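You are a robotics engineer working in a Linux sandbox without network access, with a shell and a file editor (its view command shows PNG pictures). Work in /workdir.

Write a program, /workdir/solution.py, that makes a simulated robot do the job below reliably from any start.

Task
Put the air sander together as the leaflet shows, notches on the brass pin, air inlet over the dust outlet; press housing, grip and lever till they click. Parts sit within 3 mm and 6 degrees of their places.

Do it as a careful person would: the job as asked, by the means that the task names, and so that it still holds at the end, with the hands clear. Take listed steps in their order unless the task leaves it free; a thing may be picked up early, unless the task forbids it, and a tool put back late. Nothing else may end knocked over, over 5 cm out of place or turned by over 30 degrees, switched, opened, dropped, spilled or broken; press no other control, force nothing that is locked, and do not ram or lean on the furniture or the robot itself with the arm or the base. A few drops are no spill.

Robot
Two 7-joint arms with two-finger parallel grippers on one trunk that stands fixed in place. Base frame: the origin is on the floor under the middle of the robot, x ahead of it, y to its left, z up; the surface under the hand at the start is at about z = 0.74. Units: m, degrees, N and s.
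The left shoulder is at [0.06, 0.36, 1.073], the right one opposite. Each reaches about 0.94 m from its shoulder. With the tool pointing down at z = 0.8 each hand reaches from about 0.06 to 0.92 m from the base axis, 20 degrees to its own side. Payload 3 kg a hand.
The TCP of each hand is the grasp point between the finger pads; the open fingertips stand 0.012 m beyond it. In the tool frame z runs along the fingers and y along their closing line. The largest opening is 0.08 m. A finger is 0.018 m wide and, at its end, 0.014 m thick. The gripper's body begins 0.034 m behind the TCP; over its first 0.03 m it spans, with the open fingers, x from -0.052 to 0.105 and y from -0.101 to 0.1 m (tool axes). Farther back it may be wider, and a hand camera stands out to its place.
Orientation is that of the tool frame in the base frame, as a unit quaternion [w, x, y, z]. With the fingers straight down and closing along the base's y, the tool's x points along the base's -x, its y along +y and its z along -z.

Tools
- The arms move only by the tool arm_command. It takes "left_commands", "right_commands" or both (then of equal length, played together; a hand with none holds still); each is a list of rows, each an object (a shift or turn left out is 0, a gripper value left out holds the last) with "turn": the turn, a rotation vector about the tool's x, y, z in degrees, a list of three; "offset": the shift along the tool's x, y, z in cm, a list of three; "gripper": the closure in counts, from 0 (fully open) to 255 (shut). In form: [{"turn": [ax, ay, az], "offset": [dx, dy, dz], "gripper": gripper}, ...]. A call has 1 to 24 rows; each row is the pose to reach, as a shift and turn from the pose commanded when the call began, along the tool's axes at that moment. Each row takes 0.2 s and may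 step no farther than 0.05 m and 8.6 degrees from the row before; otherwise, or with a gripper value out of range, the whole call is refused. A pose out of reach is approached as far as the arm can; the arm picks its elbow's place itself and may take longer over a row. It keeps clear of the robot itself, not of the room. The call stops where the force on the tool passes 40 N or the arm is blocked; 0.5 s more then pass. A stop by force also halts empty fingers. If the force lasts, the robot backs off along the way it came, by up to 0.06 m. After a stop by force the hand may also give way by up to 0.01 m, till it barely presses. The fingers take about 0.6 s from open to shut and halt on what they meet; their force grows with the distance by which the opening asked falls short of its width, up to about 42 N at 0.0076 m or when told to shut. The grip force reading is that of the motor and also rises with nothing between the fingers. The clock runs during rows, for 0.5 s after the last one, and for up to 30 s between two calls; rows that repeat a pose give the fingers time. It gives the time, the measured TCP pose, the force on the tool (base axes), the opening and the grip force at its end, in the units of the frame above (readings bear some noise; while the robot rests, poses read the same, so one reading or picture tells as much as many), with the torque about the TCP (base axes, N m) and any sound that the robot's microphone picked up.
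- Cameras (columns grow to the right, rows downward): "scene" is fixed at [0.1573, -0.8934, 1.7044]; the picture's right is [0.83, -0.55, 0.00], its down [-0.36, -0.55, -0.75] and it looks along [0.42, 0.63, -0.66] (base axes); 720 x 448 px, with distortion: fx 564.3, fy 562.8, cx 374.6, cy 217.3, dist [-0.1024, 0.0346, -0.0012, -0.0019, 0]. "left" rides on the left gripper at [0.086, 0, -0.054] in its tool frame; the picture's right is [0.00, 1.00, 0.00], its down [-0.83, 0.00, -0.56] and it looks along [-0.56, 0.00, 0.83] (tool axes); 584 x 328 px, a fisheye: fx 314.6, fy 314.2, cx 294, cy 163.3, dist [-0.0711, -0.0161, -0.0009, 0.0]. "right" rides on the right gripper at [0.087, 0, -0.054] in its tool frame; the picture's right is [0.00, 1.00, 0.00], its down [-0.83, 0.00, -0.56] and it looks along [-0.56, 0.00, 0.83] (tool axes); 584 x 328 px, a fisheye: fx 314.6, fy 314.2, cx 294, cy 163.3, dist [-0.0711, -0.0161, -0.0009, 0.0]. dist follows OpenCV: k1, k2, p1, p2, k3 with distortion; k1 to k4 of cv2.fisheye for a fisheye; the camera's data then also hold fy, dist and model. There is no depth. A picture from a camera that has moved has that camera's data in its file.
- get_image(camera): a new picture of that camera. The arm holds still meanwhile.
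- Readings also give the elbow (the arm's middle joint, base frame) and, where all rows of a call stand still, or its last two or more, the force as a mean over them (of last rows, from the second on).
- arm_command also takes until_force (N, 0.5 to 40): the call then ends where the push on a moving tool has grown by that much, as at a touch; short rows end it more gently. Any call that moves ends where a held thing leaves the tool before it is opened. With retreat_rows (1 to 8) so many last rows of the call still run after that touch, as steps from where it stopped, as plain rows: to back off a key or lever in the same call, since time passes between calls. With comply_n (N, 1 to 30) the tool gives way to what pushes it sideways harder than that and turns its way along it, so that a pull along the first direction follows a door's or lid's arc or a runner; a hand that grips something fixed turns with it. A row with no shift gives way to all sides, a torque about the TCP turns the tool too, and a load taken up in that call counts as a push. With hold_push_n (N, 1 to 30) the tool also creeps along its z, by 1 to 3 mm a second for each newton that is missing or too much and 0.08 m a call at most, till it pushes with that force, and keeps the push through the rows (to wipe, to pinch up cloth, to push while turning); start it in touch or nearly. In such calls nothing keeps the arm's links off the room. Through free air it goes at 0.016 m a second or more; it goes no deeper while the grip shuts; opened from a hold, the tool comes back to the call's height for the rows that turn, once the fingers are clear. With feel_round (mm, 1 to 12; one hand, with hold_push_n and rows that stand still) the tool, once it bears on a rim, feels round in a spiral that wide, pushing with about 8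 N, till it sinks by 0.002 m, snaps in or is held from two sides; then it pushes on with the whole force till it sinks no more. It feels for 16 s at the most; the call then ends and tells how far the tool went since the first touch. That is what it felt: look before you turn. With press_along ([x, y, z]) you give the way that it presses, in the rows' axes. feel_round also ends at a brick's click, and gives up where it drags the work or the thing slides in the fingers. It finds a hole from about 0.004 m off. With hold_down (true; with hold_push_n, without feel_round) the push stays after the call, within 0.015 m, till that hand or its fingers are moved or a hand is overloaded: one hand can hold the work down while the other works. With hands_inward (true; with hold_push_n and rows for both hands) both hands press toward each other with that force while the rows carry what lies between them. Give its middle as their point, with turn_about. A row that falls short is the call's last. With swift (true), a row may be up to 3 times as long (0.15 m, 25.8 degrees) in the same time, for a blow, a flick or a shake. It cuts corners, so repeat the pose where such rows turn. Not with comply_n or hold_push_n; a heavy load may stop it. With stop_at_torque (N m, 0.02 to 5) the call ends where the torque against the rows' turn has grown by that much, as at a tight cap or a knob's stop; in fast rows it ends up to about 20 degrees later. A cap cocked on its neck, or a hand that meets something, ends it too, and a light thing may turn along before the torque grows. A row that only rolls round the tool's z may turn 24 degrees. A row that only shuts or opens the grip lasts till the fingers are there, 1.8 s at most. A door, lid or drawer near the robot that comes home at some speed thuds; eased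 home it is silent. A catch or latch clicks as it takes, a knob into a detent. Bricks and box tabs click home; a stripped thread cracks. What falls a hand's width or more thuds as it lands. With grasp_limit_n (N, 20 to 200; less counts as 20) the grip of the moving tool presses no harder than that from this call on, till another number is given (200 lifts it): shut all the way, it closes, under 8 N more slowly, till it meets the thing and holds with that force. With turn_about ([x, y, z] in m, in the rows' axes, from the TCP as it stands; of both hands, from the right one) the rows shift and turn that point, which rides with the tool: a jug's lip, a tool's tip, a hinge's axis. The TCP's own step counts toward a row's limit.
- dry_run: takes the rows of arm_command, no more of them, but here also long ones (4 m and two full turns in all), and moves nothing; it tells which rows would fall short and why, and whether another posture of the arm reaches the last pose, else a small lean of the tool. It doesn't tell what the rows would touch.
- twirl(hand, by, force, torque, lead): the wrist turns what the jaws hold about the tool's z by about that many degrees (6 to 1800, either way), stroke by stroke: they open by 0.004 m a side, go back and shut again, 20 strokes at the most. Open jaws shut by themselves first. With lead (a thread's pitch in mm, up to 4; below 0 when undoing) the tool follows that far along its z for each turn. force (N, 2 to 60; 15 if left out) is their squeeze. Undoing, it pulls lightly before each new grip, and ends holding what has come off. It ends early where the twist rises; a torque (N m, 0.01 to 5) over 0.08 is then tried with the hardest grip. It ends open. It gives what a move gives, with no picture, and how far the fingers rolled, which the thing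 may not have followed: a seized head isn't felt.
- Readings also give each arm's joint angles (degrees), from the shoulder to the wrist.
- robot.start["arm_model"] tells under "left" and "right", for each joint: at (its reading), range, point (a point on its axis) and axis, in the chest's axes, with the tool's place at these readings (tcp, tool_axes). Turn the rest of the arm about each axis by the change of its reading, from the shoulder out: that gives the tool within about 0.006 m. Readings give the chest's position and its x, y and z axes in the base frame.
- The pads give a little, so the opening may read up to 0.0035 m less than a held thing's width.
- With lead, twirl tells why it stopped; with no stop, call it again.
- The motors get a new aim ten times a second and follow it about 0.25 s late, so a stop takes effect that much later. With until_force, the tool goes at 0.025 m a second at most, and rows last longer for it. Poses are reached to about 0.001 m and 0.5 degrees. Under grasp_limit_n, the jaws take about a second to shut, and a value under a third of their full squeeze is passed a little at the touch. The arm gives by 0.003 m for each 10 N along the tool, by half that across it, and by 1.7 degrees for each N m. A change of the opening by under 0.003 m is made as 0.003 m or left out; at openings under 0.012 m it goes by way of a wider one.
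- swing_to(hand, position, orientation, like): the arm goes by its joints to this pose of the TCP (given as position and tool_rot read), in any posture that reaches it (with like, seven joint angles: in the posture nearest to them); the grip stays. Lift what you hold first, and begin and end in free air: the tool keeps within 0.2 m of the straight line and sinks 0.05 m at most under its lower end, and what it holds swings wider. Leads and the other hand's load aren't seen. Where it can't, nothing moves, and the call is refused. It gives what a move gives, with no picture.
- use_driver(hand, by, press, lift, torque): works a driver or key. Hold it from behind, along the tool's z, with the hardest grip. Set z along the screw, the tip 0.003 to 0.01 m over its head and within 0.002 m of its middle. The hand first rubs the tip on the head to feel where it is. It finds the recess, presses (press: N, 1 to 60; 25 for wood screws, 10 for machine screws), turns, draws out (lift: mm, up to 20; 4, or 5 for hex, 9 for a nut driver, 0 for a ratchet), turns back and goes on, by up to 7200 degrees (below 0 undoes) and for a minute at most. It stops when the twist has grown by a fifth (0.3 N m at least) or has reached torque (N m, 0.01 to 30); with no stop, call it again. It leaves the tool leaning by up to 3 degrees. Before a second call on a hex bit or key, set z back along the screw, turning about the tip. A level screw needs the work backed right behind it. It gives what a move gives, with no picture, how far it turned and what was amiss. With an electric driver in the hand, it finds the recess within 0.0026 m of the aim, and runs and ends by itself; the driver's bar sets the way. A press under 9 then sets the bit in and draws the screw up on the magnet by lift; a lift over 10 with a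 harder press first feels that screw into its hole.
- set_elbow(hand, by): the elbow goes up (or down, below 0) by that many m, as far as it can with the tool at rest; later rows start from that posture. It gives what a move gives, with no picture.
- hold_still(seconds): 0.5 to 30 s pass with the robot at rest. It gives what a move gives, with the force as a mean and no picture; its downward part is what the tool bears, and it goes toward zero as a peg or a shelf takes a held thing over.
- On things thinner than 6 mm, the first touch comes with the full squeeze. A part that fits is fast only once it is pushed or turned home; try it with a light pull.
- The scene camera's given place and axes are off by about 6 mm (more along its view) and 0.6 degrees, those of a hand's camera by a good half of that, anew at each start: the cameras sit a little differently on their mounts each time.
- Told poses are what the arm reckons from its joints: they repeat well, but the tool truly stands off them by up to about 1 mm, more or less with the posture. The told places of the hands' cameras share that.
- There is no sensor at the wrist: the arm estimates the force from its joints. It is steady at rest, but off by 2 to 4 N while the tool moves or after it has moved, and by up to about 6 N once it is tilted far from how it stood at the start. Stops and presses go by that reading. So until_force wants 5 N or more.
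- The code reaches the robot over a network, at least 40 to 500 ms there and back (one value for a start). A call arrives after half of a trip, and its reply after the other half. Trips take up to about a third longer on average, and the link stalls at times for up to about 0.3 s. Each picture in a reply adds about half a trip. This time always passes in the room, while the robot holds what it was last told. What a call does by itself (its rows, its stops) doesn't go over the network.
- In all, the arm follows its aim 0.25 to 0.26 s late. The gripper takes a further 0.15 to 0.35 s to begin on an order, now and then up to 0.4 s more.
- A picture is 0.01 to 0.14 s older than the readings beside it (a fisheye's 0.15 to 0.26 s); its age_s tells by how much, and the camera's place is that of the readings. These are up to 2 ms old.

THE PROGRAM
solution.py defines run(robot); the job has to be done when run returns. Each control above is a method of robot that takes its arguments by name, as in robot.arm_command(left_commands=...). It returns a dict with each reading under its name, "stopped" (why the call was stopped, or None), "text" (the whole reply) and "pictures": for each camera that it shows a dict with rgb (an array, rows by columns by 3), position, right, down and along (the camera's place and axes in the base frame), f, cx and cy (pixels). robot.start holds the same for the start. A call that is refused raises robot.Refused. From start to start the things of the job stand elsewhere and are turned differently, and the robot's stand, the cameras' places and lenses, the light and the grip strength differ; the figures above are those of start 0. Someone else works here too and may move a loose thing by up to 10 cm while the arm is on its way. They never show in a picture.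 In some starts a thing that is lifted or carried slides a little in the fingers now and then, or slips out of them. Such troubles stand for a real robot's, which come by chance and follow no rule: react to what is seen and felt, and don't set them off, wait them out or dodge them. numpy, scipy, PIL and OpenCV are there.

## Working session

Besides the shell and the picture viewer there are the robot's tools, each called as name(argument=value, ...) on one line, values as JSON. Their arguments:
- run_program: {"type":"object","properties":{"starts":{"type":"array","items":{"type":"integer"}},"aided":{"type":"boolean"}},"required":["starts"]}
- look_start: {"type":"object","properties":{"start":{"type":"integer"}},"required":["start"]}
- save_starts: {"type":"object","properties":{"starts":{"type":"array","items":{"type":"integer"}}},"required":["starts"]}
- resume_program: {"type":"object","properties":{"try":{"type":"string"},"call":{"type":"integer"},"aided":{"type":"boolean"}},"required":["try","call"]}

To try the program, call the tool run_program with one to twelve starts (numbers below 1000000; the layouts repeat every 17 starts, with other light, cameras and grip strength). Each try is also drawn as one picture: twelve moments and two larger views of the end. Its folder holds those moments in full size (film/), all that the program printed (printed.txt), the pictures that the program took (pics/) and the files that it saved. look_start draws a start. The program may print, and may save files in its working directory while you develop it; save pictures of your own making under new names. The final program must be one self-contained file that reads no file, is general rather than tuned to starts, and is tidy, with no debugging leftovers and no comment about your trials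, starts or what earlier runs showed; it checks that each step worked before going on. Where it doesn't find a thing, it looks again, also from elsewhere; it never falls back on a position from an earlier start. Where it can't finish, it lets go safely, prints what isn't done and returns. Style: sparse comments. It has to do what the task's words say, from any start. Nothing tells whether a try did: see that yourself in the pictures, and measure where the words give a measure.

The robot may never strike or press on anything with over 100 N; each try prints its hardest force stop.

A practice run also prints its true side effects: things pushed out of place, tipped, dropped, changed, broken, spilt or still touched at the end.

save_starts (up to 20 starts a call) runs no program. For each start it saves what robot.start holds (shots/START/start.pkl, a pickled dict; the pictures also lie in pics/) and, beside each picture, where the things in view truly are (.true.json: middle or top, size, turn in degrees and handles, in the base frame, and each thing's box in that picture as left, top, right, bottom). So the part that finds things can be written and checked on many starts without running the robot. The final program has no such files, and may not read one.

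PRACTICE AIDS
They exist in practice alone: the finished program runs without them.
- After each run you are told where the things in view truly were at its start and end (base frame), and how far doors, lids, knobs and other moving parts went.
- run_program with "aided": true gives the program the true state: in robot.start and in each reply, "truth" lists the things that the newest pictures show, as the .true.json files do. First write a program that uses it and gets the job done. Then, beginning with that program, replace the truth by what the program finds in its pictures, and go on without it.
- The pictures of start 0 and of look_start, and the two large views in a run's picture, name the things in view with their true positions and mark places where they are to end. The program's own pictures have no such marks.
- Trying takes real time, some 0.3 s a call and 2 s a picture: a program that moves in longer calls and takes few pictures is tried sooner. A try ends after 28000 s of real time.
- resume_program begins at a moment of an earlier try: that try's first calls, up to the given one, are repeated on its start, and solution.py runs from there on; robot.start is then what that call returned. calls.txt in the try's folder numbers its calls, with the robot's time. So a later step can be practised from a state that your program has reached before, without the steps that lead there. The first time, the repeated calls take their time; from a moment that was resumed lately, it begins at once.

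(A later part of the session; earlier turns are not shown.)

```bash
cd /workdir/dev; cat m4_find.py m5_arm.py
```

```text
# ---------------------------------------------------------------- finding things on the bench

TABLE = 0.74
CELL = 2 * MM
COUNTS = {'base': 1, 'plate': 2, 'rotor': 1, 'cylinder': 1, 'vane': 5, 'bearing': 1, 'housing': 1, 'grip': 1, 'lever': 1}
RESTING = {'lever': shift(z=2.2 * MM) @ turn(0, -14)}
COLOURS = {'plate': 'grey', 'rotor': 'cream', 'cylinder': 'dull', 'vane': 'red', 'bearing': 'red', 'housing': 'teal',
           'grip': 'black', 'lever': 'red'}

# Colour, inner and outer radius, height, and the least share of that ring that shows the colour.
TEMPLATES = {
    'base': [('yellow', 55, 63, 7, 0.25), ('black', 36, 50, 25, 0.5), ('mat', 68, 78, 0, 0.3)],
    'plate': [('grey', 12, 22, 9, 0.7), ('mat', 31, 37, 7, 0.45)],
    'rotor': [('cream', 6, 16, 25, 0.4), ('mat', 24, 30, 25, 0.4)],
    'cylinder': [('shade', 0, 17, 25, 0.5), ('rim', 20, 24, 25, 0.2), ('mat', 31, 37, 25, 0.4)],
    'bearing': [('red', 6, 11, 9, 0.25), ('mat', 18, 25, 7, 0.55)],
    'housing': [('teal', 0, 23, 65, 0.75), ('teal', 0, 28, 50, 0.7), ('teal', 0, 27, 7, 0.6), ('mat', 36, 44, 25, 0.25)],
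    'grip': [('black', 0, 28, 15, 0.75), ('mat', 36, 42, 9, 0.45)],
    'lever': [('red', 0, 11, 15, 0.7), ('mat', 42, 50, 9, 0.4)],
}
STAND_TEMPLATE = [('blue', 0, 20, 7, 0.6), ('mat', 34, 42, 7, 0.15)]

# Patches of colour that hint at a part which lies in some other way.
HINTS = {
    'plate': [('grey', 0, 18, 9, 0.55), ('ground', 30, 40, 9, 0.25)],
    'rotor': [('cream', 0, 10, 15, 0.5), ('ground', 26, 34, 15, 0.25)],
    'cylinder': [('dull', 0, 14, 25, 0.7), ('ground', 32, 40, 25, 0.25)],
    'vane': [('red', 0, 4, 7, 0.3), ('plain', 20, 28, 7, 0.65)],
    'bearing': [('red', 0, 11, 9, 0.1), ('plain', 20, 28, 7, 0.65)],
    'housing': [('teal', 0, 24, 25, 0.7), ('ground', 45, 55, 25, 0.2)],
    'grip': [('black', 0, 20, 9, 0.75), ('ground', 36, 44, 9, 0.25)],
    'lever': [('red', 0, 8, 9, 0.6), ('plain', 42, 50, 9, 0.65)],
}


class Plan:
    """A view's colours seen straight from above, on level planes."""

    def __init__(self, view, xs, ys, hidden=()):
        self.view = view
        self.grid = np.stack(np.meshgrid(xs, ys, indexing='ij'), -1)
        self.classes = dict(view.colours, clear=view.unhidden(hidden, view.clear))
        self.planes = {}

    def layer(self, name, z):
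        if z not in self.planes:
            self.planes[z] = self.view.project(np.dstack([self.grid, np.full(self.grid.shape[:2], TABLE + z * MM)]))
        return in_mask(self.classes[name] & self.classes['clear'], self.planes[z])

    def share(self, name, inner, outer, z):
        steps = np.arange(-(outer // 2), outer // 2 + 1) * CELL / MM
        radius = np.hypot(steps[:, None], steps)
        kernel = ((radius >= inner) & (radius <= outer)).astype(np.float32)
        hits, seen = (cv2.filter2D(self.layer(n, z).astype(np.float32), -1, kernel / kernel.sum(),
                                   borderType=cv2.BORDER_CONSTANT) for n in (name, 'clear'))
        return hits / np.maximum(seen, 0.7)

    def peaks(self, template):
        shares = [self.share(*row[:4]) for row in template]
        score = np.mean(shares, 0) * np.all([s >= row[4] for s, row in zip(shares, template)], 0)
        found = []
        while score.max() > 0 and len(found) < 8:
            at = np.unravel_index(score.argmax(), score.shape)
            found.append(self.grid[at])
            score[np.linalg.norm(self.grid - self.grid[at], axis=2) < 28 * MM] = 0
        return found

    def blob(self, name, z, near):
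        """Middle, heading and length (mm) of the patch of this colour that is nearest to a point."""
        labels, _ = ndimage.label(ndimage.binary_closing(self.layer(name, z), iterations=2))
        distance = np.where(labels > 0, np.linalg.norm(self.grid - near, axis=2), np.inf)
        points = self.grid[labels == labels.flat[distance.argmin()]]
        middle, (length, width), yaw = cv2.minAreaRect((points / MM).astype(np.float32))
        return np.array(middle) * MM, yaw + 90 * (width > length), max(length, width)


def on_table(kind, xy, yaw=0.0):
    return shift(*xy, TABLE) @ turn(yaw) @ RESTING.get(kind, np.eye(4))


def askew(kind, pose):
    return lean(pose @ inverse(RESTING.get(kind, np.eye(4)))) > 8


def solids_of(kind, pose):
    return [carry(pose, solid) for solid in SOLIDS[kind]]


def middle_of(kind):
    return shift(-27 * MM, 0, 16 * MM) if kind == 'lever' else shift(z=HEIGHTS[kind] / 2 * MM)


def turned_over(kind):
    return shift(z=HEIGHTS[kind] * MM) @ turn(0, 0, 180)


def lowest(kind, pose):
    return min(solid[:, 2].min() for solid in solids_of(kind, pose))


def plan_of(view, hidden=()):
    eye = place_of(view.camera)
    middle = eye[:2] + 0.6 * (eye[2] - TABLE) * view.hand[:2, 0]
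    span = np.arange(-1, 1, CELL / (0.1 + eye[2] - TABLE)) * (0.1 + eye[2] - TABLE)
    return Plan(view, middle[0] + span, middle[1] + span, hidden)


def trust_in(view, pose, share):
    return share * min(1.0, 0.3 / np.linalg.norm(place_of(pose) - place_of(view.camera))) ** 2


def find_notch(view, pose, top, hidden=()):
    """Turns a plate's or the cylinder's pose to its notch; also tells how plainly the notch shows."""
    pixels = view.project(carry(pose, np.stack([ring(radius, top, 180) for radius in (21, 22, 23)])))
    seen = in_mask(view.unhidden(hidden, view.clear), pixels).all(0)
    steel = np.log(np.maximum(sample(view.image, pixels) @ STEEL[:3], 0).mean(0) + 15)
    inside = ndimage.uniform_filter1d(steel, 5, mode='wrap')
    dip = np.minimum(np.roll(inside, 7), np.roll(inside, -7)) - inside
    dip[~ndimage.minimum_filter1d(seen, 15, mode='wrap')] = 0
    best = dip.argmax()
    rival = dip[np.abs(wrap(2.0 * (np.arange(180) - best))) > 20].max()
    return pose @ turn(2 * best + 180), float(dip[best] - max(rival, 0))


def settle(kind, pose, view, span=4.0, any_yaw=False, hidden=()):
    """Fits a part that may have slid and turned on what it rests on; gives its pose and the share of its edges seen."""
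    spot = shift(*place_of(pose))
    rest = inverse(spot) @ pose
    shape = placed(partial(silhouette, kind) if askew(kind, pose) else EDGES[kind], rest)
    yaws = {'base': range(0, 360, 8), 'housing': range(0, 360, 8), 'rotor': range(0, 72, 6)}.get(kind, (0,))
    spot = sweep(view, shape, spot, span, yaws if any_yaw else (0,), 0.75 if kind == 'vane' else max(1.0, span / 4), hidden)
    sigma = (4, 4, 1.5 * (askew(kind, pose) and kind != 'vane'), 0, 0, {'vane': 2, 'grip': 0, 'bearing': 0}.get(kind, 6))
    spot, share = fit(shape, spot, [view], sigma, (4, 3, 2), hidden)
    if any_yaw and kind in ('plate', 'cylinder'):
        pose, _ = find_notch(view, spot @ rest, HEIGHTS[kind], hidden)
        spot, share = fit(shape, pose @ inverse(rest), [view], sigma, (3, 2), hidden)
    return spot @ rest, share


def vane_foot(pose, view):
    """An upright pose at the foot of a vane whose top is known; it may lean in its pocket."""
    top = shift(z=25 * MM)
    leaning = max((pose @ top @ turn(0, 0, roll) @ inverse(top) for roll in range(-12, 13, 2)),
                  key=lambda guess: contrast(view, partial(vane_edges, above=9), guess)[0])
    return frame(pose[:3, :3], place_of(leaning))


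def detect(view, kinds=tuple(TEMPLATES), hidden=()):
    """All parts in a view that rest the right way up on the mat, as (kind, pose, trust)."""
    plan, found = plan_of(view, hidden), []
    for kind in kinds:
        for xy in plan.peaks(TEMPLATES[kind]):
            guesses = [on_table(kind, xy)]
            if kind == 'lever':
                xy, yaw, _ = plan.blob('red', 9, xy)
                guesses = [on_table(kind, xy, yaw + flip) @ shift(29 * MM, 0, -7 * MM) for flip in (0, 180)]
                guesses = [on_table(kind, guess[:2, 3], heading(guess)) for guess in guesses]
            fits = [settle(kind, guess, view, 8 if kind == 'lever' else 4, True, hidden) for guess in guesses]
            pose, share = max(fits, key=lambda entry: entry[1] + contrast(view, EDGES[kind], entry[0])[0])
            if share > 0.55:
                found.append((kind, pose, trust_in(view, pose, share)))
    return found


def find_stand(view, known=None, hidden=()):
    """The vane stand's pose and the trust in it; one of its ends has to show unless it is where it was known to be."""
    guesses = [] if known is None else [known]
    plan = plan_of(view)
    for xy in plan.peaks(STAND_TEMPLATE)[:1]:
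        xy, yaw, length = plan.blob('blue', 7, xy)
        yaw = yaw if known is None else heading(known) + wrap(yaw - heading(known), 180)
        guesses += [on_table('stand', xy, yaw) @ shift(end * (200 - length) / 2 * MM) for end in (-1, 1)]
    best = (None, 0.0)
    for guess in guesses:
        pose, share = fit(stand_edges, guess, [view], (5, 5, 0, 0, 0, 3), (10, 6, 3, 2), hidden)
        ends = [view.share('blue', carry(pose, block((x,), range(-18, 19, 4), (6,))), hidden) for x in (-95, 95, -110, 110)]
        ended = (ends[0] > 0.7 and ends[2] < 0.3) or (ends[1] > 0.7 and ends[3] < 0.3)
        if share > 0.7 and ended and not any(end < 0.3 for end in ends[:2]) and trust_in(view, pose, share) > best[1] + 0.03:
            best = (pose, trust_in(view, pose, share))
    return best


def pocket_fill(view, pocket, hidden=()):
    """How much of a vane shows above a pocket, from 0 to 1; not a number where it is out of sight."""
    points = block((-2.5, 0, 2.5), (0,), (12, 15, 19, 23))
    return np.max([view.share('red', carry(pocket @ turn(0, 0, roll), points), hidden) for roll in (-7, 0, 7)])


def in_slot(view, seat, hidden):
    """Whether a vane stands in this slot of the rotor."""
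    middle, *flanks = (view.share('red', carry(seat, block(np.linspace(-3, 2.5, 12), (y,), (25,))), hidden)
                       for y in (0, -4.5, 4.5))
    return middle > 0.75 and any(flank < 0.3 for flank in flanks)


def patches(kind, place, views, hidden):
    """The middle of the body of a part's colour that all views show near a place, and its pixels in each view."""
    masks = [ndimage.binary_fill_holes(view.colours[COLOURS[kind]]) & view.unhidden(hidden, view.clear) for view in views]
    grid = np.moveaxis(np.mgrid[-40:41, -40:41, 0:45], 0, -1) * CELL + (*place[:2], TABLE + MM)
    pixels = [view.project(grid) for view in views]
    labels, count = ndimage.label(np.all([in_mask(mask, at) for mask, at in zip(masks, pixels)], 0), np.ones((3, 3, 3)))
    if not count:
        return None, []
    bodies = [labels == label for label in 1 + np.argsort(-np.bincount(labels.ravel())[1:])[:6]]
    enough = ConvexHull(SOLIDS[kind][0]).volume / CELL ** 3
    body = max(bodies, key=lambda body: min(body.sum(), enough)
               / (1 + (np.linalg.norm(grid[body].mean(0) - place) / 0.04) ** 2))
    found = []
    for mask, at in zip(masks, pixels):
        labels, _ = ndimage.label(mask, np.ones((3, 3)))
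        columns, rows = np.round(at[body]).astype(int).T
        found.append(np.argwhere(np.isin(labels, labels[rows, columns]) & mask)[:, ::-1])
    return grid[body].mean(0), found


def rough_poses(corners, middle, views, found):
    """Poses at which these corners span the patches found: level ones on each side, then tilted ones."""
    ways = ring(1 / MM, 0, 16)[:, :2].T
    extents = np.array([(pixels @ ways).max(0) + 0.4 for pixels in found])

    def misses(points):
        return np.stack([(view.project(points) @ ways).max(-2) for view in views], -2) - extents

    sides = [turn(0, *tilt) for tilt in ((0, 0), (0, 180), (0, 90), (0, -90), (90, 0), (-90, 0))]
    groups = [(np.array([(turn(yaw) @ side)[:3, :3] for yaw in range(0, 360, 15)]), 0.0) for side in sides]
    groups += [(Rotation.random(150, random_state=seed).as_matrix(), 0.4) for seed in range(6)]
    for rotations, tilt in groups:
        first = misses(corners @ rotations.transpose(0, 2, 1) + middle)
        guesses = []
        for rotation in rotations[np.argsort(np.abs(first + np.roll(first, 8, 2)).sum((1, 2)))[:6]]:
            def off(x):
                return misses(carry(shift(*middle) @ nudge(x) @ frame(rotation), corners)).ravel()

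            x = solve(off, np.zeros(6), [8 * MM] * 3 + [tilt, tilt, 0.4], 1.0, 4.0, 8)
            guesses.append((np.abs(off(x)).mean(), shift(*middle) @ nudge(x) @ frame(rotation)))
        yield min(guesses, key=lambda entry: entry[0])[1], tilt > 0


def locate(kind, place, views, hidden=()):
    """Finds a part near a place however it lies, from two or more views; gives its pose and the share of its edges seen."""
    middle, found = patches(kind, place, views, hidden)
    if middle is None:
        return None, 0.0
    from_middle, fits = inverse(middle_of(kind)), []
    corners = carry(from_middle, FACES.get(kind, np.vstack(SOLIDS[kind][:4])))
    for pose, tilted in rough_poses(corners, middle, views, found):
        spot = shift(*place_of(pose))
        rest = inverse(spot) @ pose @ from_middle
        shape = placed(partial(silhouette, kind), rest)
        spot, _ = fit(shape, spot, views, (2, 2, 2, 6 * tilted, 6 * tilted, 6), (5, 3, 2, 2), hidden)
        share = np.mean([fit(shape, spot, [view], (0.5, 0.5, 0, 0, 0, 0), (2, 2), hidden)[1] for view in views])
        if lowest(kind, spot @ rest) > TABLE - 4 * MM:
            fits.append((share - 0.12 * tilted, spot @ rest, share))
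    return max(fits, key=lambda entry: entry[0], default=(0, None, 0.0))[1:]


def merge(sightings):
    """One entry for each thing that was seen, the most trusted first."""
    things = []
    for kind, pose, trust in sorted(sightings, key=lambda entry: -entry[2]):
        same = [thing for thing in things if thing[0] == kind and apart(thing[1], pose) < 22 * MM]
        if same:
            same[0][2] += trust
        else:
            things.append([kind, pose, trust])
    kept = []
    for kind, pose, trust in sorted(things, key=lambda entry: -entry[2]):
        if all(apart(pose, other) > 22 * MM for _, other, _ in kept):
            kept.append((kind, pose, trust))
    return kept


def furniture(views, hidden):
    """Points on top of whatever else stands on the bench, and spots of open mat."""
    step = 4 * MM
    plans = [Plan(view, np.arange(0.2, 1.2, step), np.arange(-0.7, 0.7, step), hidden) for view in views]
    mat, blue, white, wood, seen = (np.any([plan.layer(name, 0) for plan in plans], 0)
                                    for name in ('mat', 'blue', 'white', 'wood', 'clear'))
    taken = ndimage.binary_opening(seen & ~mat & (np.cumsum(mat, 0) > 5), iterations=2)
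    labels, count = ndimage.label(ndimage.binary_opening(taken & ~ndimage.binary_closing(blue, iterations=3), iterations=2))
    tall = (labels > 0) & (np.bincount(labels.ravel())[labels] * step ** 2 > 0.006)
    low = (labels > 0) & (ndimage.mean(wood, labels, range(count + 1))[labels] > 0.4)
    rows = np.arange(len(tall))[:, None]
    front = np.maximum.accumulate(np.where(tall, 0, rows), 0)
    columns = np.arange(tall.shape[1])
    # The leaflet leans back from its white lower edge; other tall things count as upright.
    paper = ndimage.maximum_filter(white, (5, 9))[np.minimum(front + 2, len(tall) - 1), columns]
    height = np.where(tall, np.where(paper, np.clip(1.9 * step * (rows - front - 1.5), 0.004, 0.27), 0.2), 0.016)
    keep = (tall | low) & (columns % 2 == 0) & ((rows - front < 40) & ((rows - front < 20) | (rows % 2 == 0)))
    open_mat = ndimage.binary_erosion(ndimage.binary_fill_holes(mat) & ~tall & ~low, np.ones((3, 3)), iterations=15)
    return np.dstack([plans[0].grid, TABLE + height])[keep], plans[0].grid[::6, ::6][open_mat[::6, ::6]]


def calibrate_camera(views, poses, base):
    """Sets the mounting that these views share so that they all show one base; gives it and the worst view's share."""
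    mounting = views[0].mounting
    sigma = [4 * MM] * 3 + [math.radians(0.5)] * 3 + [10 * MM, 10 * MM, 4 * MM, 0, 0, 0.1]
    x = np.concatenate([mounting, np.zeros(6)])
    for scales in ((20, 3, 0.5), (0.5,), (0.5,)):
        marks = []
        for view, pose in zip(views, poses):
            edges, pixels, normals = lay_over(view, bare_base_edges, pose, view.clear)
            marks.append((view, edges[:, :3], normals, *trace(view, edges, pixels, normals, 3)))

        def misses(x, join=np.concatenate):
            mounting[:] = x[:6]
            return join([((view.project(carry(base @ nudge(x[6:]), points)) - found) * normals).sum(1)
                         for view, points, normals, found, _ in marks])

        for scale in scales:
            x = solve(misses, x, sigma, np.concatenate([mark[4] for mark in marks]), scale)
        share = min(np.mean(np.abs(miss) < 1.5) for miss in misses(x, list))
        poses = [base @ nudge(x[6:])] * len(views)
    return poses[0], float(share)

# ---------------------------------------------------------------- the arms

SHOULDERS = {'left': np.array([0.06, 0.36, 1.073]), 'right': np.array([0.06, -0.36, 1.073])}
RESTS = {'left': shift(0.35, 0.5, 1.05), 'right': shift(0.35, -0.5, 1.05)}
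LONGEST_REACH = 0.712
WIDEST_TWIST = 150.0


def wrist_from_shoulder(side, pose):
    return place_of(pose) + 0.207 * pose[:3, 2] - SHOULDERS[side]


def stretch(side, pose):
    wrist = wrist_from_shoulder(side, pose)
    along = wrist @ pose[:3, 2]
    return math.hypot(along, np.linalg.norm(wrist - along * pose[:3, 2]) - 0.088)


def easy_yaw(side, pose):
    """The heading at which the last joint is in the middle of its range."""
    wrist = wrist_from_shoulder(side, pose)
    return math.degrees(math.atan2(wrist[1], wrist[0])) + (45 if side == 'right' else -45)


def twist(side, pose):
    return wrap(heading(pose) - easy_yaw(side, pose))


def reaches(side, pose):
    return (stretch(side, pose) <= LONGEST_REACH and abs(twist(side, pose)) <= WIDEST_TWIST
            and (lean(pose) < 30 or -20 < elbow_up(side, pose)[5] < 160))


def elbow_up(side, pose):
    """Joint angles near this pose with the elbow above the line from shoulder to wrist."""
    upper, fore = 0.3266, 0.3928
    wrist = wrist_from_shoulder(side, pose)
    azimuth = math.atan2(wrist[1], wrist[0])
    outward = -math.asin(pose[:2, 2] @ unit(wrist[:2]))
    out = math.hypot(*wrist[:2]) - 0.088 * math.cos(outward)
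    up = wrist[2] - 0.088 * math.sin(outward)
    bend = math.acos(np.clip((out ** 2 + up ** 2 - upper ** 2 - fore ** 2) / (2 * upper * fore), -1, 1))
    rise = math.atan2(out, up) - math.atan2(fore * math.sin(bend), upper + fore * math.cos(bend))
    shoulder, elbow = math.degrees(rise) - 14.6, math.degrees(bend) + 26.8
    mirror = 1 if side == 'right' else -1
    return [mirror * math.degrees(azimuth), shoulder, 0.0, elbow, 0.0,
            180 - shoulder - elbow - math.degrees(outward), float(-mirror * twist(side, pose) - 45)]


def raised(pose, mm):
    return shift(z=mm * MM) @ pose


class Arm:
    def __init__(self, robot, side):
        self.robot = robot
        self.side = side
        self.mounting = np.zeros(6)
        self.height_error = 0.0
        self.read(robot.start)
        self.aim = self.pose
        self.clicked = False
        self.load = None
        self.snags = []

    @property
    def parked(self):
        return apart(self.aim, RESTS[self.side]) < 10 * MM

    def strain(self, pose):
        """A cost that is zero for easy poses and infinite out of reach; poses that gave trouble cost more."""
        if not reaches(self.side, pose) or pose[1, 3] * (1 if self.side == 'right' else -1) > 0.22:
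            return math.inf
        snags = sum(apart(pose, snag) < 20 * MM and angle_between(pose, snag) < 12 for snag in self.snags)
        return (twist(self.side, pose) / 100) ** 4 + (max(0, stretch(self.side, pose) - 0.62) / 0.06) ** 2 + 3 * snags

    def read(self, reply):
        w, x, y, z = reply[self.side + '_tool_rot']
        position = np.array(reply[self.side + '_position']) - self.height_error * UP
        self.pose = frame(Rotation.from_quat([x, y, z, w]).as_matrix(), position) @ DOWN
        self.opening = reply[self.side + '_opening']

    def took(self, reply, target):
        """Takes in the reply to a move; tells whether it ran to its end."""
        self.read(reply)
        self.aim = self.pose if reply['stopped'] else target
        self.clicked |= bool(re.search(r'heard:.*(snap|click)', reply['text']))
        if self.load and ('left the tool' in str(reply['stopped']) or self.opening / MM < 0.9 * self.load.width - 0.8):
            kind, self.load = self.load.kind, None
            raise Dropped(kind, place_of(self.pose))
        return not reply['stopped']

    def set_height_error(self, error):
        self.height_error += error
        self.pose, self.aim = raised(self.pose, -error / MM), raised(self.aim, -error / MM)

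    def send(self, poses, opening=None, **options):
        """Runs one call through these hand poses."""
        rows = []
        for pose in poses:
            step = DOWN @ inverse(self.aim) @ pose @ DOWN
            rows.append({'offset': (100 * place_of(step)).tolist(),
                         'turn': Rotation.from_matrix(step[:3, :3]).as_rotvec(degrees=True).tolist()})
            if opening is not None:
                rows[-1]['gripper'] = int(round(255 * (1 - np.clip(opening / 80, 0, 1))))
        return self.took(self.robot.arm_command(**{self.side + '_commands': rows}, **options), poses[-1])

    def line(self, target, step):
        """Poses from the present aim to the target; the wrist turns the way its range allows."""
        ends = (self.aim, target)
        yaws = [easy_yaw(self.side, pose) + twist(self.side, pose) for pose in ends]
        tilts = [Rotation.from_matrix((pose @ turn(-yaw))[:3, :3]).as_rotvec() for pose, yaw in zip(ends, yaws)]
        way = place_of(target) - place_of(self.aim)
        swing = abs(yaws[1] - yaws[0]) + math.degrees(np.linalg.norm(tilts[1] - tilts[0]))
        count = max(1, math.ceil(np.linalg.norm(way) / (step * MM) - 1e-6), math.ceil(swing / 8))
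        return [nudge([*(place_of(self.aim) + u * way), *(tilts[0] + u * (tilts[1] - tilts[0]))])
                @ turn(yaws[0] + u * (yaws[1] - yaws[0])) for u in np.arange(1, count + 1) / count]

    def glide(self, target, step=40.0, opening=None, **options):
        poses = self.line(target, step) + [target]
        return all(self.send(poses[k:k + 24], opening, **options) for k in range(0, len(poses), 24))

    def move(self, target, step=40.0, opening=None):
        """A move through free air, in rows of at most step mm."""
        for _ in range(2):
            if not self.glide(target, step, opening):
                raise Trouble(f'the {self.side} arm was stopped on its way')
            if np.linalg.norm(place_of(self.pose) - place_of(target)) < 1.5 * MM and angle_between(self.pose, target) < 1:
                return
            self.aim = self.pose
        if np.linalg.norm(place_of(self.pose) - place_of(target)) > 4 * MM or angle_between(self.pose, target) > 3:
            raise Trouble(f'the {self.side} arm fell short')

    def swing(self, target):
        """Goes to the target in short joint moves, which keep the elbow up."""
        poses = self.line(target, 10)
        hops = math.ceil(max(np.linalg.norm(place_of(target) - place_of(self.aim)) / 0.16,
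                             (lean(target) + lean(self.aim)) / 30) + 1e-6)
        for hop in range(1, hops + 1):
            pose = poses[max(0, round(hop * len(poses) / hops) - 1)]
            x, y, z, w = Rotation.from_matrix((pose @ DOWN)[:3, :3]).as_quat().tolist()
            try:
                reply = self.robot.swing_to(hand=self.side, position=(place_of(pose) + self.height_error * UP).tolist(),
                                            orientation=[w, x, y, z], like=elbow_up(self.side, pose))
            except self.robot.Refused:
                self.move(pose, 25)
                continue
            if not self.took(reply, pose):
                raise Trouble(f'the {self.side} arm was stopped on its way')

    def home_in(self, target, tolerance=(0.25, 0.25), tries=8):
        """Comes down onto the target until the joints' friction leaves the hand close enough to it."""
        offset = np.zeros(3)
        for attempt in range(tries):
            aim = shift(*offset) @ target
            steps = ((1.5, 6), (0, 6), (0, 4), (0, 2), (0, 0), (0, 0))
            if not self.send([aim @ shift(side * MM, side * MM, up * MM) for side, up in steps]):
                raise Trouble(f'the {self.side} arm was stopped on its way')
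            miss = place_of(self.pose) - place_of(target)
            slack = 1 + max(0, attempt - 2) * 0.25
            if np.all(np.abs(miss @ target[:3, :2]) < slack * np.array(tolerance) * MM):
                break
            offset -= np.clip(miss, -3 * MM, 3 * MM) * (0.9 if attempt == 0 else 0.5)

    def lower(self, target, step=1.5, force=7.0, axis=UP):
        """Goes down along the axis to the target's depth, or till it touches; gives the mm left."""
        self.glide(shift(*axis * (axis @ place_of(target - self.aim))) @ self.aim, step, until_force=force)
        return float(axis @ place_of(self.pose - target)) / MM

    def set_opening(self, mm):
        self.send([self.aim] * 2, mm)

    def look(self):
        picture = self.robot.get_image(camera=self.side)['pictures'][self.side]
        return View(picture, place_of(self.pose), self.opening, self.mounting)
```

```bash
cd /workdir/dev; cat m6_plan.py; sed -n 1,330p m7_job.py
```

```text
# ---------------------------------------------------------------- choosing grips

CRUISE = TABLE + 0.2
PALM = block((-105, 52), (-101, 101), (34,))

# Height of the TCP on the part, and the opening that is read while it is held (mm).
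Hold = namedtuple('Hold', 'height width')
HOLDS = {
    'plate': Hold(15.5, 46.8), 'rotor': Hold(24, 32.9), 'cylinder': Hold(24, 47.4), 'vane': Hold(29.5, 2.1),
    'bearing': Hold(14.5, 22.4), 'housing': Hold(48, 57.2), 'grip': Hold(15, 54.5), 'lever': Hold(24.5, 20.5),
}

# A part's seat in the base's frame, and how far above it (mm) the part first engages, is let go,
# and may still stand once it is on.
Step = namedtuple('Step', 'name kind seat entry release proud')
STEPS = [
    Step('lower end plate', 'plate', shift(z=40 * MM), 57, 10.5, 2.5),
    Step('rotor', 'rotor', shift(z=50 * MM), 47, -1, 2.5),
    Step('cylinder', 'cylinder', shift(-0.2 * MM, 0, 50 * MM), 35.5, -1, 2.5),
    *(Step(f'vane {k + 1}', 'vane', turn(yaw) @ shift(radius * MM, 0, 50 * MM), 25.5, release, 19)
      for k, (yaw, radius, release) in enumerate(zip(SLOT_YAWS, (13, 13, 13, 12.5, 12.5), (11, 11, 11, 19, 19)))),
    Step('upper end plate', 'plate', shift(z=76 * MM), 21, -1, 2.5),
    Step('bearing', 'bearing', shift(z=86 * MM), 11, -1, 9.5),
    Step('housing', 'housing', shift(z=40 * MM), 46, 3, 7),
    Step('palm grip', 'grip', shift(z=93 * MM), 12, -1, 9),
    Step('lever', 'lever', shift(49.3 * MM, 0, 100.5 * MM), 7.5, -1, 4.5),
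]
REVERSIBLE = ('vane', 'rotor', 'cylinder', 'bearing')
PRESSED = ('bearing', 'housing', 'grip', 'lever')
CARRIERS = {'vane': 'rotor', 'grip': 'housing', 'lever': 'housing'}

# pick: the hand in the frame of the lying part; held: the part in the hand's frame; width and opening:
# the fingers' gap on the part and on the way to it (mm); twirl: the part's turn on its seat.
Grip = namedtuple('Grip', 'cost pick held width opening twirl', defaults=(0,))


def plain_grip(cost, hand, width, twirl=0):
    return Grip(cost, hand, inverse(hand), width, min(80.0, width + (26 if width < 5 or width > 50 else 21)), twirl)


def has_fallen(pose):
    return lean(pose) > 45


def clearance(pose, opening, points, pinched=None):
    """The gap in mm between these points and the hand with all that is above it.

    For a pinch of the given width the fingers need no gap, and what lies between them doesn't count.
    """
    x, y, z = carry(inverse(pose), points).T / MM
    near = (np.abs(x) < 200) & (np.abs(y) < 200)
    if not near.any():
        return 60.0
    x, y, z, inner = x[near], np.abs(y[near]), z[near], opening / 2
    boxes = ((-10, 10, inner + 16, -12), (-11, 11, inner + 21, 8), (-12, 12, inner + 36, 15),
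             (-105, 52, 101, 34), (-120, 65, 105, 64))
    beyond = np.array([[np.maximum(back - x, x - front), y - side, bottom - z] for back, front, side, bottom in boxes])
    gaps = np.linalg.norm(np.maximum(beyond, 0), axis=1) + np.minimum(beyond.max(1), 0)
    if pinched is not None:
        gaps[:3][(gaps[:3] > -1.5) | (y < pinched / 2 + 1)] = 60
    return float(min(60, gaps.min()))


def scrapes(pose, opening):
    """Whether the hand would meet the bench, or leans too far to take anything off it."""
    tips = block((-8, 8), (-opening / 2 - 12, opening / 2 + 12), (-12,))
    return (lean(pose) > 40 or carry(pose, PALM)[:, 2].min() < TABLE + 12 * MM
            or carry(pose, tips)[:, 2].min() < TABLE - MM)


def crowding(gap):
    return math.inf if gap < 2 else (max(0, 22 - gap) / 8) ** 2 + (max(0, 8 - gap) / 1.5) ** 2


def grips_to_fit(step, pocketed=False):
    """Ways to take a part so that it can go straight to its seat."""
    kind, (height, width) = step.kind, HOLDS[step.kind]
    up = shift(z=height * MM)
    if kind == 'vane':
        # The fingers sit outward of the vane's middle to clear the shaft. A leaning hand tips the vane upright in it.
        pivot = shift(z=4.5 * MM)
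        for flip, tip, twirl in itertools.product((0, 180), (0, 4, -4) if pocketed else (0, 4, -4, 8, -8), (0, 180)):
            hand = shift(3 * MM if twirl == 0 else -3 * MM) @ up
            grip = plain_grip((tip / 4) ** 2 + (twirl == 0), hand, width, twirl)
            yield grip._replace(pick=turn(flip) @ pivot @ turn(0, 0, tip) @ inverse(pivot) @ hand)
        return
    if kind == 'lever':
        hands = [(2 * (yaw == 0), shift(-4 * MM) @ up @ turn(yaw)) for yaw in (0, 180)]
    else:
        widest = {'plate': 60, 'cylinder': 60, 'housing': 40}.get(kind, 90)
        hands = [((abs(wrap(yaw, 180)) / 40) ** 2 * (widest < 90), up @ turn(yaw))
                 for yaw in range(0, 360, 10) if abs(wrap(yaw, 180)) <= widest]
    twirls = {'rotor': SLOT_YAWS, 'bearing': range(0, 360, 45), 'grip': range(0, 360, 45)}.get(kind, (0,))
    for (cost, hand), twirl in itertools.product(hands, twirls):
        # The fingers have to pass beside the pin and the lever's socket.
        if kind not in ('rotor', 'grip') or abs(wrap(twirl + heading(hand), 180)) < 45:
            yield plain_grip(cost, hand, width, twirl)


def vane_pinches(to_pass=False):
    """Ways to pinch a vane however it lies; to pass it on, its upper end has to stick out away from the camera."""
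    middle = middle_of('vane')
    flips = [middle @ turn(*angles) @ inverse(middle) for angles in ((0,), (180,), (0, 180), (0, 0, 180))]
    for order in itertools.permutations(range(3)):
        x, _, z = np.eye(3)[list(order)]
        length, width, depth = np.array([4.9, 1.4, 12.5])[list(order)]
        tips = middle @ frame(np.stack([x, np.cross(z, x), z], 1)) @ shift(z=max(1.5 * (depth > 2) - depth, depth - 8) * MM)
        stances = [(side * (length + back), 0, 1 + back / 3) for side in (-1, 1) for back in (0, 3)]
        stances += [(0, pitch, abs(pitch) / 7) for pitch in (0, 14, -14, 28, -28)]
        if to_pass:
            stances = stances[:2] if order[0] == 2 else []
        for (along, pitch, cost), flip in itertools.product(stances, flips):
            touch = tips @ shift(np.clip(along, 4 - length, length - 4) * MM * (order[0] == 2))
            hand = (tips @ shift(along * MM, 0, 3 * abs(math.sin(math.radians(pitch))) * MM) @ turn(0, pitch)
                    @ shift(-6 * np.sign(pitch) * MM, 0, 12 * MM))
            # Closing fingers turn a lying vane into line with them.
            for yaw in (0, 20, -20) if order[0] == 2 and not pitch else (0,):
                yield Grip(cost + abs(yaw) / 8 + (order[1] == 2), flip @ touch @ turn(yaw) @ inverse(touch) @ hand,
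                           inverse(hand), 2 * width - 0.7, 2 * width + 10)


def stand_pinches():
    """Ways to pinch one of the stand's pocket blocks by its ends."""
    for x, yaw, pitch in itertools.product(POCKET_XS[:3], (90, -90), (0, 10, -10, 20, -20)):
        hand = shift(x * MM, 0, (7.5 + 9 * abs(math.sin(math.radians(pitch)))) * MM) @ turn(yaw, pitch) @ shift(z=12 * MM)
        yield Grip(abs(x) / 8 + abs(pitch) / 7, hand, inverse(hand), 18.3, 26)


def grips_to_shift(kind, pose):
    """Ways to take a part only to put it down elsewhere; the hand may lean."""
    height, width = HOLDS[kind]
    if kind == 'vane':
        yield from vane_pinches()
    elif has_fallen(pose):
        yield from grips_to_right(kind, pose)
    else:
        yaws = {'lever': (0, 180), 'housing': (0, 20, -20, 40, -40, 180, 160, -160, 140, -140)}.get(kind, range(0, 360, 10))
        for yaw, pitch, back in itertools.product(yaws, (0, 10, -10, 20, -20, 30, -30), (4, 24) if kind == 'lever' else (0,)):
            low = max(height, 2.5 + 12 * math.cos(math.radians(pitch)) + 9 * abs(math.sin(math.radians(pitch))))
            yield plain_grip(abs(pitch) / 5, shift(-back * MM, 0, low * MM) @ turn(yaw, pitch), width)
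        for yaw in (90, -90) if kind == 'lever' else ():
            yield plain_grip(4, inverse(RESTING[kind]) @ shift(-29 * MM, 0, 13.5 * MM) @ turn(yaw), 70)


def grips_to_right(kind, pose):
    """Ways to take a part that has fallen over; the nearer to upright it can be let go, the less they cost."""
    middle, width = middle_of(kind), 69.5 if kind == 'lever' else HOLDS[kind].width
    stances = [(middle, yaw, back) for yaw in ((90, -90) if kind == 'lever' else range(0, 360, 10)) for back in (4, 11)]
    if kind == 'housing':
        # High up, where it can be set upright, one finger has to stop short of the air inlet.
        stances = [(shift(z=52 * MM), yaw, 7) for yaw in (50, -50, 130, -130)]
        stances += [(shift(z=12 * MM), yaw, 6) for yaw in range(0, 360, 15)]
    ends = [np.eye(4), turned_over(kind)] if kind in REVERSIBLE else [np.eye(4)]
    for (middle, yaw, back), pitch, end in itertools.product(stances, range(-180, 180, 10), ends):
        hand = middle @ turn(yaw, pitch) @ shift(z=back * MM)
        grip = Grip(0, end @ hand, inverse(hand), width, min(80, width + (8 if back == 7 else 16)))
        askance = abs((pose @ grip.pick)[2, 1])
        if (askance < (0.5 if kind in ('housing', 'lever') else 0.1) and not scrapes(pose @ grip.pick, grip.opening)
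                and np.vstack(solids_of(kind, grip.held))[:, 2].max() < 32 * MM):
            yield grip._replace(cost=lean(setting_down(kind, grip.held)) / 3 + lean(pose @ grip.pick) / 10 + back / 4)


def setting_down(kind, held):
    """A held part's pose as it is let go: a vane as it lay, other parts upright or as near as the hand can lean."""
    if kind == 'vane':
        pose = frame(np.round(held[:3, :3]))
        return shift(z=-lowest(kind, pose)) @ pose
    if not has_fallen(held):
        return RESTING.get(kind, np.eye(4))
    options = []
    for hand in (turn(0, pitch) for pitch in range(-40, 81, 5)):
        pose = hand @ held
        touch, fall = -lowest(kind, pose), max(0, 11 * MM - carry(hand, PALM)[:, 2].min() + lowest(kind, pose))
        if fall <= {'lever': 25, 'grip': 15}.get(kind, 2) * MM:
            options.append(frame(pose[:3, :3], (0, 0, pose[2, 3] + touch + fall)))
    return min(options, key=lean)


# ---------------------------------------------------------------- the bench and the hands on it

class Thing:
    """A loose part; the pose of one that is only suspected tells no more than its place."""

    def __init__(self, kind, pose, suspected=False, staged=False):
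        self.kind = kind
        self.pose = pose
        self.suspected = suspected
        self.staged = staged
        self.put_off = 0

    @property
    def middle(self):
        return self.pose @ middle_of(self.kind)

    @property
    def askew(self):
        return askew(self.kind, self.pose)


class Load:
    """A part in the fingers."""

    def __init__(self, kind, held, grip):
        self.kind = kind
        self.held = self.first_held = held
        self.width = grip.width
        self.opening = grip.opening
        self.steady = True
        self.marks = moved(held, vane_tip_edges(carry(inverse(held), place_of(MOUNT)))) if kind == 'vane' else None

    def learn(self, view):
        """Notes how the part looks in the fingers while it still rests where it was taken."""
        pose, share = fit(EDGES[self.kind], view.hand @ self.held, [view], (1.5, 1.5, 0, 0, 0, 2), (4, 3, 2))
        if share > 0.6:
            self.held = self.first_held = inverse(view.hand) @ pose
        self.marks = learn_edges(view, partial(held_edges, self.kind), self.held)

    def follow(self, view):
        """Measures how the part has slid in the fingers since then."""
        sigma = {'vane': (1.5, 0.5, 0, 0, 0, 0), 'lever': (2, 0.2, 2, 0, 3, 0)}.get(self.kind, (2, 0.2, 2, 0.3, 2, 3))
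        slide, share = fit(lambda eye: self.marks, self.held @ inverse(self.first_held), [view], sigma,
                           (11, 6, 4, 3, 2, 2), held=True)
        self.steady = share > 0.45 and np.linalg.norm(place_of(slide)) < 4 * MM and lean(slide) < 3.5
        if share > (0.8 if self.kind == 'vane' else 0.4):
            self.held = slide @ self.first_held
            if self.kind == 'vane' and abs(slide[0, 3]) > 1.8 * MM:
                raise Trouble('the vane has slid in the fingers')

    def solids(self, hand):
        return solids_of(self.kind, hand @ self.held)


class Bench:
    """Knows where everything is, and moves the hands about to look."""

    def __init__(self, robot):
        self.arms = [Arm(robot, side) for side in HANDS]
        self.loose = []
        self.base = None
        self.stack = []
        self.stand = None
        self.furniture = np.zeros((0, 3))
        self.spots = np.zeros((0, 2))
        self.surveys = 0
        self.duds = []

    def stack_solids(self):
        return [solid for kind, seat in self.stack for solid in solids_of(kind, self.base @ seat)]

    def sander_solids(self):
        return [] if self.base is None else solids_of('base', self.base) + self.stack_solids()

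    def loose_solids(self, without=()):
        return [solid for thing in self.loose if thing not in without for solid in solids_of(thing.kind, thing.pose)]

    def posts(self, level):
        """The shaft and the pin above a height in mm."""
        return [carry(self.base, np.maximum(post, (-1, -1, level * MM))) for post in (SHAFT, PIN)]

    def obstacles(self, without=()):
        stand = [] if self.stand is None else solids_of('stand', self.stand)
        return np.vstack([self.furniture, *stand, *self.sander_solids(), *self.loose_solids(without)])

    def lookalikes(self, kind, without=()):
        """Solids that cover whatever might be taken for a part of this kind."""
        solids = self.loose_solids(without)
        if kind == 'vane':
            return solids + [carry(self.base @ seat, block((-6, 6), (-1.5, 1.5), (22, 25)))
                             for other, seat in self.stack if other == kind]
        if COLOURS[kind] in ('red', 'teal'):
            return solids
        return solids + self.sander_solids()[0 if kind in ('grip', 'cylinder') else 2:]

    def missing(self, kind):
        return COUNTS[kind] - sum(thing.kind == kind for thing in self.loose) - sum(entry[0] == kind for entry in self.stack)

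    def on_sander(self, pose):
        return self.base is not None and apart(pose, self.base) < 60 * MM

    def on_stand(self, thing):
        return self.stand is not None and np.all(np.abs((inverse(self.stand) @ thing.middle)[:2, 3]) < (101 * MM, 23.5 * MM))

    def pockets(self):
        return [] if self.stand is None else [self.stand @ pocket for pocket in POCKETS]

    def pocket_of(self, thing):
        upright = thing.kind == 'vane' and not thing.askew
        return next((pocket for pocket in self.pockets() if upright and apart(pocket, thing.pose) < 5 * MM), None)

    def park(self, arm):
        if not arm.parked:
            self.cross(arm, RESTS[arm.side])

    def cross(self, arm, target):
        """Lifts the hand to cruising height and takes it over to the target, round the leaflet."""
        if arm.aim[2, 3] < CRUISE - MM:
            if arm.aim[2, 3] < TABLE + 0.08 and lean(arm.aim) < 60:
                arm.move(arm.aim @ shift(z=40 * MM), 15)
            arm.move(raised(arm.aim, (CRUISE - arm.aim[2, 3]) / MM))
        target = raised(target, max(0.0, CRUISE - target[2, 3]) / MM)
        if min(clearance(pose, 80, self.furniture) for pose in arm.line(target, 30)) < 20:
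            nearest = min(arm.aim[0, 3], target[0, 3], 0.72) - 0.1
            for end in (arm.aim, target):
                arm.swing(shift(nearest - end[0, 3]) @ end)
        arm.swing(target)

    def travel(self, arm, target, opening=None):
        for other in self.arms:
            if other is not arm:
                self.park(other)
        try:
            if apart(arm.aim, target) > 12 * MM or angle_between(arm.aim, target) > 12:
                self.cross(arm, target)
            arm.move(target, 10 if target[2, 3] < min(CRUISE, arm.aim[2, 3]) else 25, opening)
        except Dropped:
            raise
        except Trouble:
            arm.snags.append(target)
            raise

    def views_of(self, place, height, arms=None, tried=None):
        """Takes pictures of a place from about this height, each from another side; yields (arm, view)."""
        tried = [] if tried is None else tried
        while True:
            points, best = self.obstacles(), (math.inf,)
            for arm, yaw, back in itertools.product(arms or self.arms, range(0, 360, 30), (0, 50, 100)):
                ahead = 0.68 * (height + 54) - 86 + back
                pose = shift(*place) @ turn(yaw) @ shift(-ahead * MM, 0, height * MM)
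                cost = arm.strain(pose) + back / 25 + abs(wrap(yaw)) / 90 + 2 * arm.parked
                if cost < best[0] and all(angle_between(pose, old) > 50 for old in tried):
                    cost += crowding(clearance(pose, 80, points) - 10) + 4 * self.screened(place, pose)
                    best = min(best, (cost, arm, pose), key=lambda entry: entry[0])
            if best[0] == math.inf:
                return
            _, arm, pose = best
            tried.append(pose)
            self.travel(arm, pose, None if arm.load else 80)
            yield arm, arm.look()

    def screened(self, place, hand):
        """Whether the sander stands between the hand's camera and a place beside it."""
        if self.base is None or apart(shift(*place), self.base) < 30 * MM:
            return False
        x, y, z = carry(inverse(self.base), np.linspace(place, place_of(hand @ MOUNT), 30)).T / MM
        return bool(np.any((np.hypot(x, y) < 45) & (z > 25) & (z < 110)))

    def survey(self):
        """Looks over the whole bench and notes where everything is; each time from slightly other places."""
        views, again = [], self.surveys
        self.surveys += 1
        for arm, spots in zip(self.arms[::-1], (((0.62, -0.28), (0.38, -0.25)),
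                                                ((0.38, 0.28), (0.38, 0.0), (0.62, 0.0), (0.62, 0.3)))):
            for x, y in spots:
                self.travel(arm, shift(x - 0.04 * math.sin(again), y + 0.06 * math.sin(2 * again), TABLE + 0.3), 80)
                views.append(arm.look())
        found = merge([sighting for view in views for sighting in detect(view)])
        bases = [pose for kind, pose, _ in found if kind == 'base']
        if bases and (self.base is None or apart(bases[0], self.base) > 10 * MM):
            self.base = bases[0]
        self.loose = []
        for kind, pose, trust in found:
            if kind != 'base' and self.missing(kind) > 0 and trust > 0.25 and not self.on_sander(pose) and not self.dud(pose):
                self.loose.append(Thing(kind, pose))
        for view in sorted(views, key=lambda view: -find_stand(view)[1]):
            self.update_stand(view)
        self.map_bench(views)
        for view in views:
            self.suspect(view)
        return views

    def map_bench(self, views):
        self.furniture, self.spots = furniture(views, self.sander_solids() + self.loose_solids())

    def dud(self, pose):
        return sum(apart(pose, dud) < 15 * MM for dud in self.duds) > 1

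    def suspect(self, view):
        """Notes patches of colour that may be missing parts which lie in some odd way."""
        tall = self.furniture[self.furniture[:, 2] > TABLE + 20 * MM]
        for kind, hint in HINTS.items():
            for xy in plan_of(view, self.lookalikes(kind)).peaks(hint) if self.missing(kind) > 0 else ():
                spot = shift(*xy, TABLE + hint[0][3] * MM)
                behind = np.any((np.abs(tall[:, 1] - xy[1]) < 8 * MM) & (tall[:, 0] < xy[0]))
                if self.missing(kind) > 0 and not behind and not self.dud(spot):
                    self.loose.append(Thing(kind, spot @ turn(0, 0, 90) @ inverse(middle_of(kind)), suspected=True))

    def move_stand(self, pose):
        for thing in filter(self.on_stand, self.loose):
            thing.pose = pose @ inverse(self.stand) @ thing.pose
        self.stand = pose

    def update_stand(self, view):
        """Brings the stand's pose up to date with a view, and notes the vanes that it shows in the pockets."""
        pose, trust = find_stand(view, self.stand, self.sander_solids())
        if pose is None:
            return
        if self.stand is None or trust > 0.6 or apart(pose, self.stand) > 15 * MM:
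            self.move_stand(pose)
        for pocket in POCKETS:
            vane = Thing('vane', self.stand @ pocket)
            known = any(apart(thing.middle, vane.pose) < 8 * MM for thing in self.loose)
            if not known and self.missing('vane') > 0 and pocket_fill(view, pose @ pocket) > 0.7 and not self.dud(vane.pose):
                self.loose.append(vane)

    def update(self, view):
        """Brings the places of the loose things up to date with a view."""
        self.update_stand(view)
        for kind, pose, trust in merge(detect(view)):
            if kind == 'base':
                if apart(pose, self.base) > 8 * MM and trust > 0.3:
                    self.base = pose
                continue
            if trust < 0.3 or self.on_sander(pose) or self.dud(pose):
                continue
            known = sorted((thing for thing in self.loose if thing.kind == kind), key=lambda thing: apart(thing.pose, pose))
            if known and not known[0].suspected and apart(known[0].pose, pose) < 8 * MM:
                continue
            gone = [thing for thing in known if thing.suspected or apart(thing.pose, pose) < 0.15 and self.vacated(view, thing)]
            if self.missing(kind) > 0 and not gone:
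                self.loose.append(Thing(kind, pose))
            elif gone or (COUNTS[kind] == 1 and known and trust > 0.6):
                thing = (gone or known)[0]
                thing.pose, thing.suspected = pose, False

    def vacated(self, view, thing):
        hidden = self.sander_solids() + self.loose_solids([other for other in self.loose if other.kind == thing.kind])
        pixels = view.project(carry(thing.pose, ring(1, HEIGHTS[thing.kind])))
        return (not thing.askew and in_mask(view.unhidden(hidden, view.clear), pixels).all()
                and settle(thing.kind, thing.pose, view)[1] < 0.45)

    def search(self, kind, place):
        """Looks round a place from higher up for a part that has gone missing there."""
        for _, view in itertools.islice(self.views_of(np.array([*place[:2], TABLE]), 290), 2):
            self.update(view)
            self.suspect(view)
            if self.missing(kind) <= 0:
                return

    def confirm(self, thing, view):
        """Refines the pose of a part that rests in the usual way, a vane in its pocket; tells whether it does."""
        pocket = self.pocket_of(thing)
        if thing.suspected or thing.askew or (thing.kind == 'vane' and pocket is None):
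            return False
        pose, share = settle(thing.kind, thing.pose if pocket is None else pocket, view, 6 if pocket is None else 4, True)
        if share < 0.7 or (pocket is not None and not pocket_fill(view, pocket) > 0.6):
            return False
        thing.pose = pose
        return True

    def relocate(self, thing, views):
        """Finds from two views how a part lies; tells whether it is there."""
        kind = thing.kind
        others = [other for other in self.loose if other is not thing]
        for pocket in self.pockets() if kind == 'vane' else ():
            if (apart(pocket, thing.middle) < 30 * MM and all(apart(pocket, other.middle) > 8 * MM for other in others)
                    and all(pocket_fill(view, pocket) > 0.8 and settle(kind, pocket, view)[1] > 0.7 for view in views)):
                thing.pose, thing.suspected = pocket, False
                return True
        pose, share = locate(kind, place_of(thing.middle), views, self.lookalikes(kind, (thing,)))
        if share < 0.7:
            return False
        if kind in REVERSIBLE and pose[2, 2] < 0:
            pose = pose @ turned_over(kind)
        gap = (lowest(kind, pose) - TABLE) / MM - 6 * self.on_stand(Thing(kind, pose))
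        if gap > 70 and not self.on_sander(pose):
            return False
        thing.pose, thing.suspected = raised(pose, -gap if abs(gap) < 4 else 0), False
        return True

    def inspect(self, thing):
        """Looks closely at a part till its pose is certain; tells whether it is there."""
        kind, middle, views = thing.kind, thing.middle, []
        for _, view in itertools.islice(self.views_of(np.array([*middle[:2, 3], TABLE]), 115 + HEIGHTS[kind]), 3):
            views.append(view)
            self.update(view)
            if apart(thing.middle, middle) > 45 * MM:
                return self.inspect(thing)
            usual = self.confirm(thing, view)
            if not usual and len(views) > 1:
                if not self.relocate(thing, views[-2:]):
                    if self.vacated(view, thing):
                        break
                elif kind == 'vane' or thing.askew:
                    return True
                else:
                    usual = self.confirm(thing, view)
            if usual and (kind not in ('plate', 'cylinder') or find_notch(view, thing.pose, HEIGHTS[kind])[1] > 0.15):
                return True
        self.loose.remove(thing)
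        self.duds.append(middle)
        self.search(kind, place_of(middle))
        return False

    def find(self, kind):
        """A part of this kind with its pose made certain; one that has strayed comes first."""
        surveys = self.surveys
        for _ in range(12):
            choices = [thing for thing in self.loose if thing.kind == kind]
            if choices:
                thing = min(choices, key=lambda thing: (thing.put_off, not thing.staged, self.pocket_of(thing) is not None,
                                                        thing.pose[0, 3] - 0.2 * thing.pose[1, 3]))
                if self.inspect(thing):
                    return thing
            elif self.surveys < surveys + 2:
                self.survey()
        raise Missing(f'no {kind} can be found')
```

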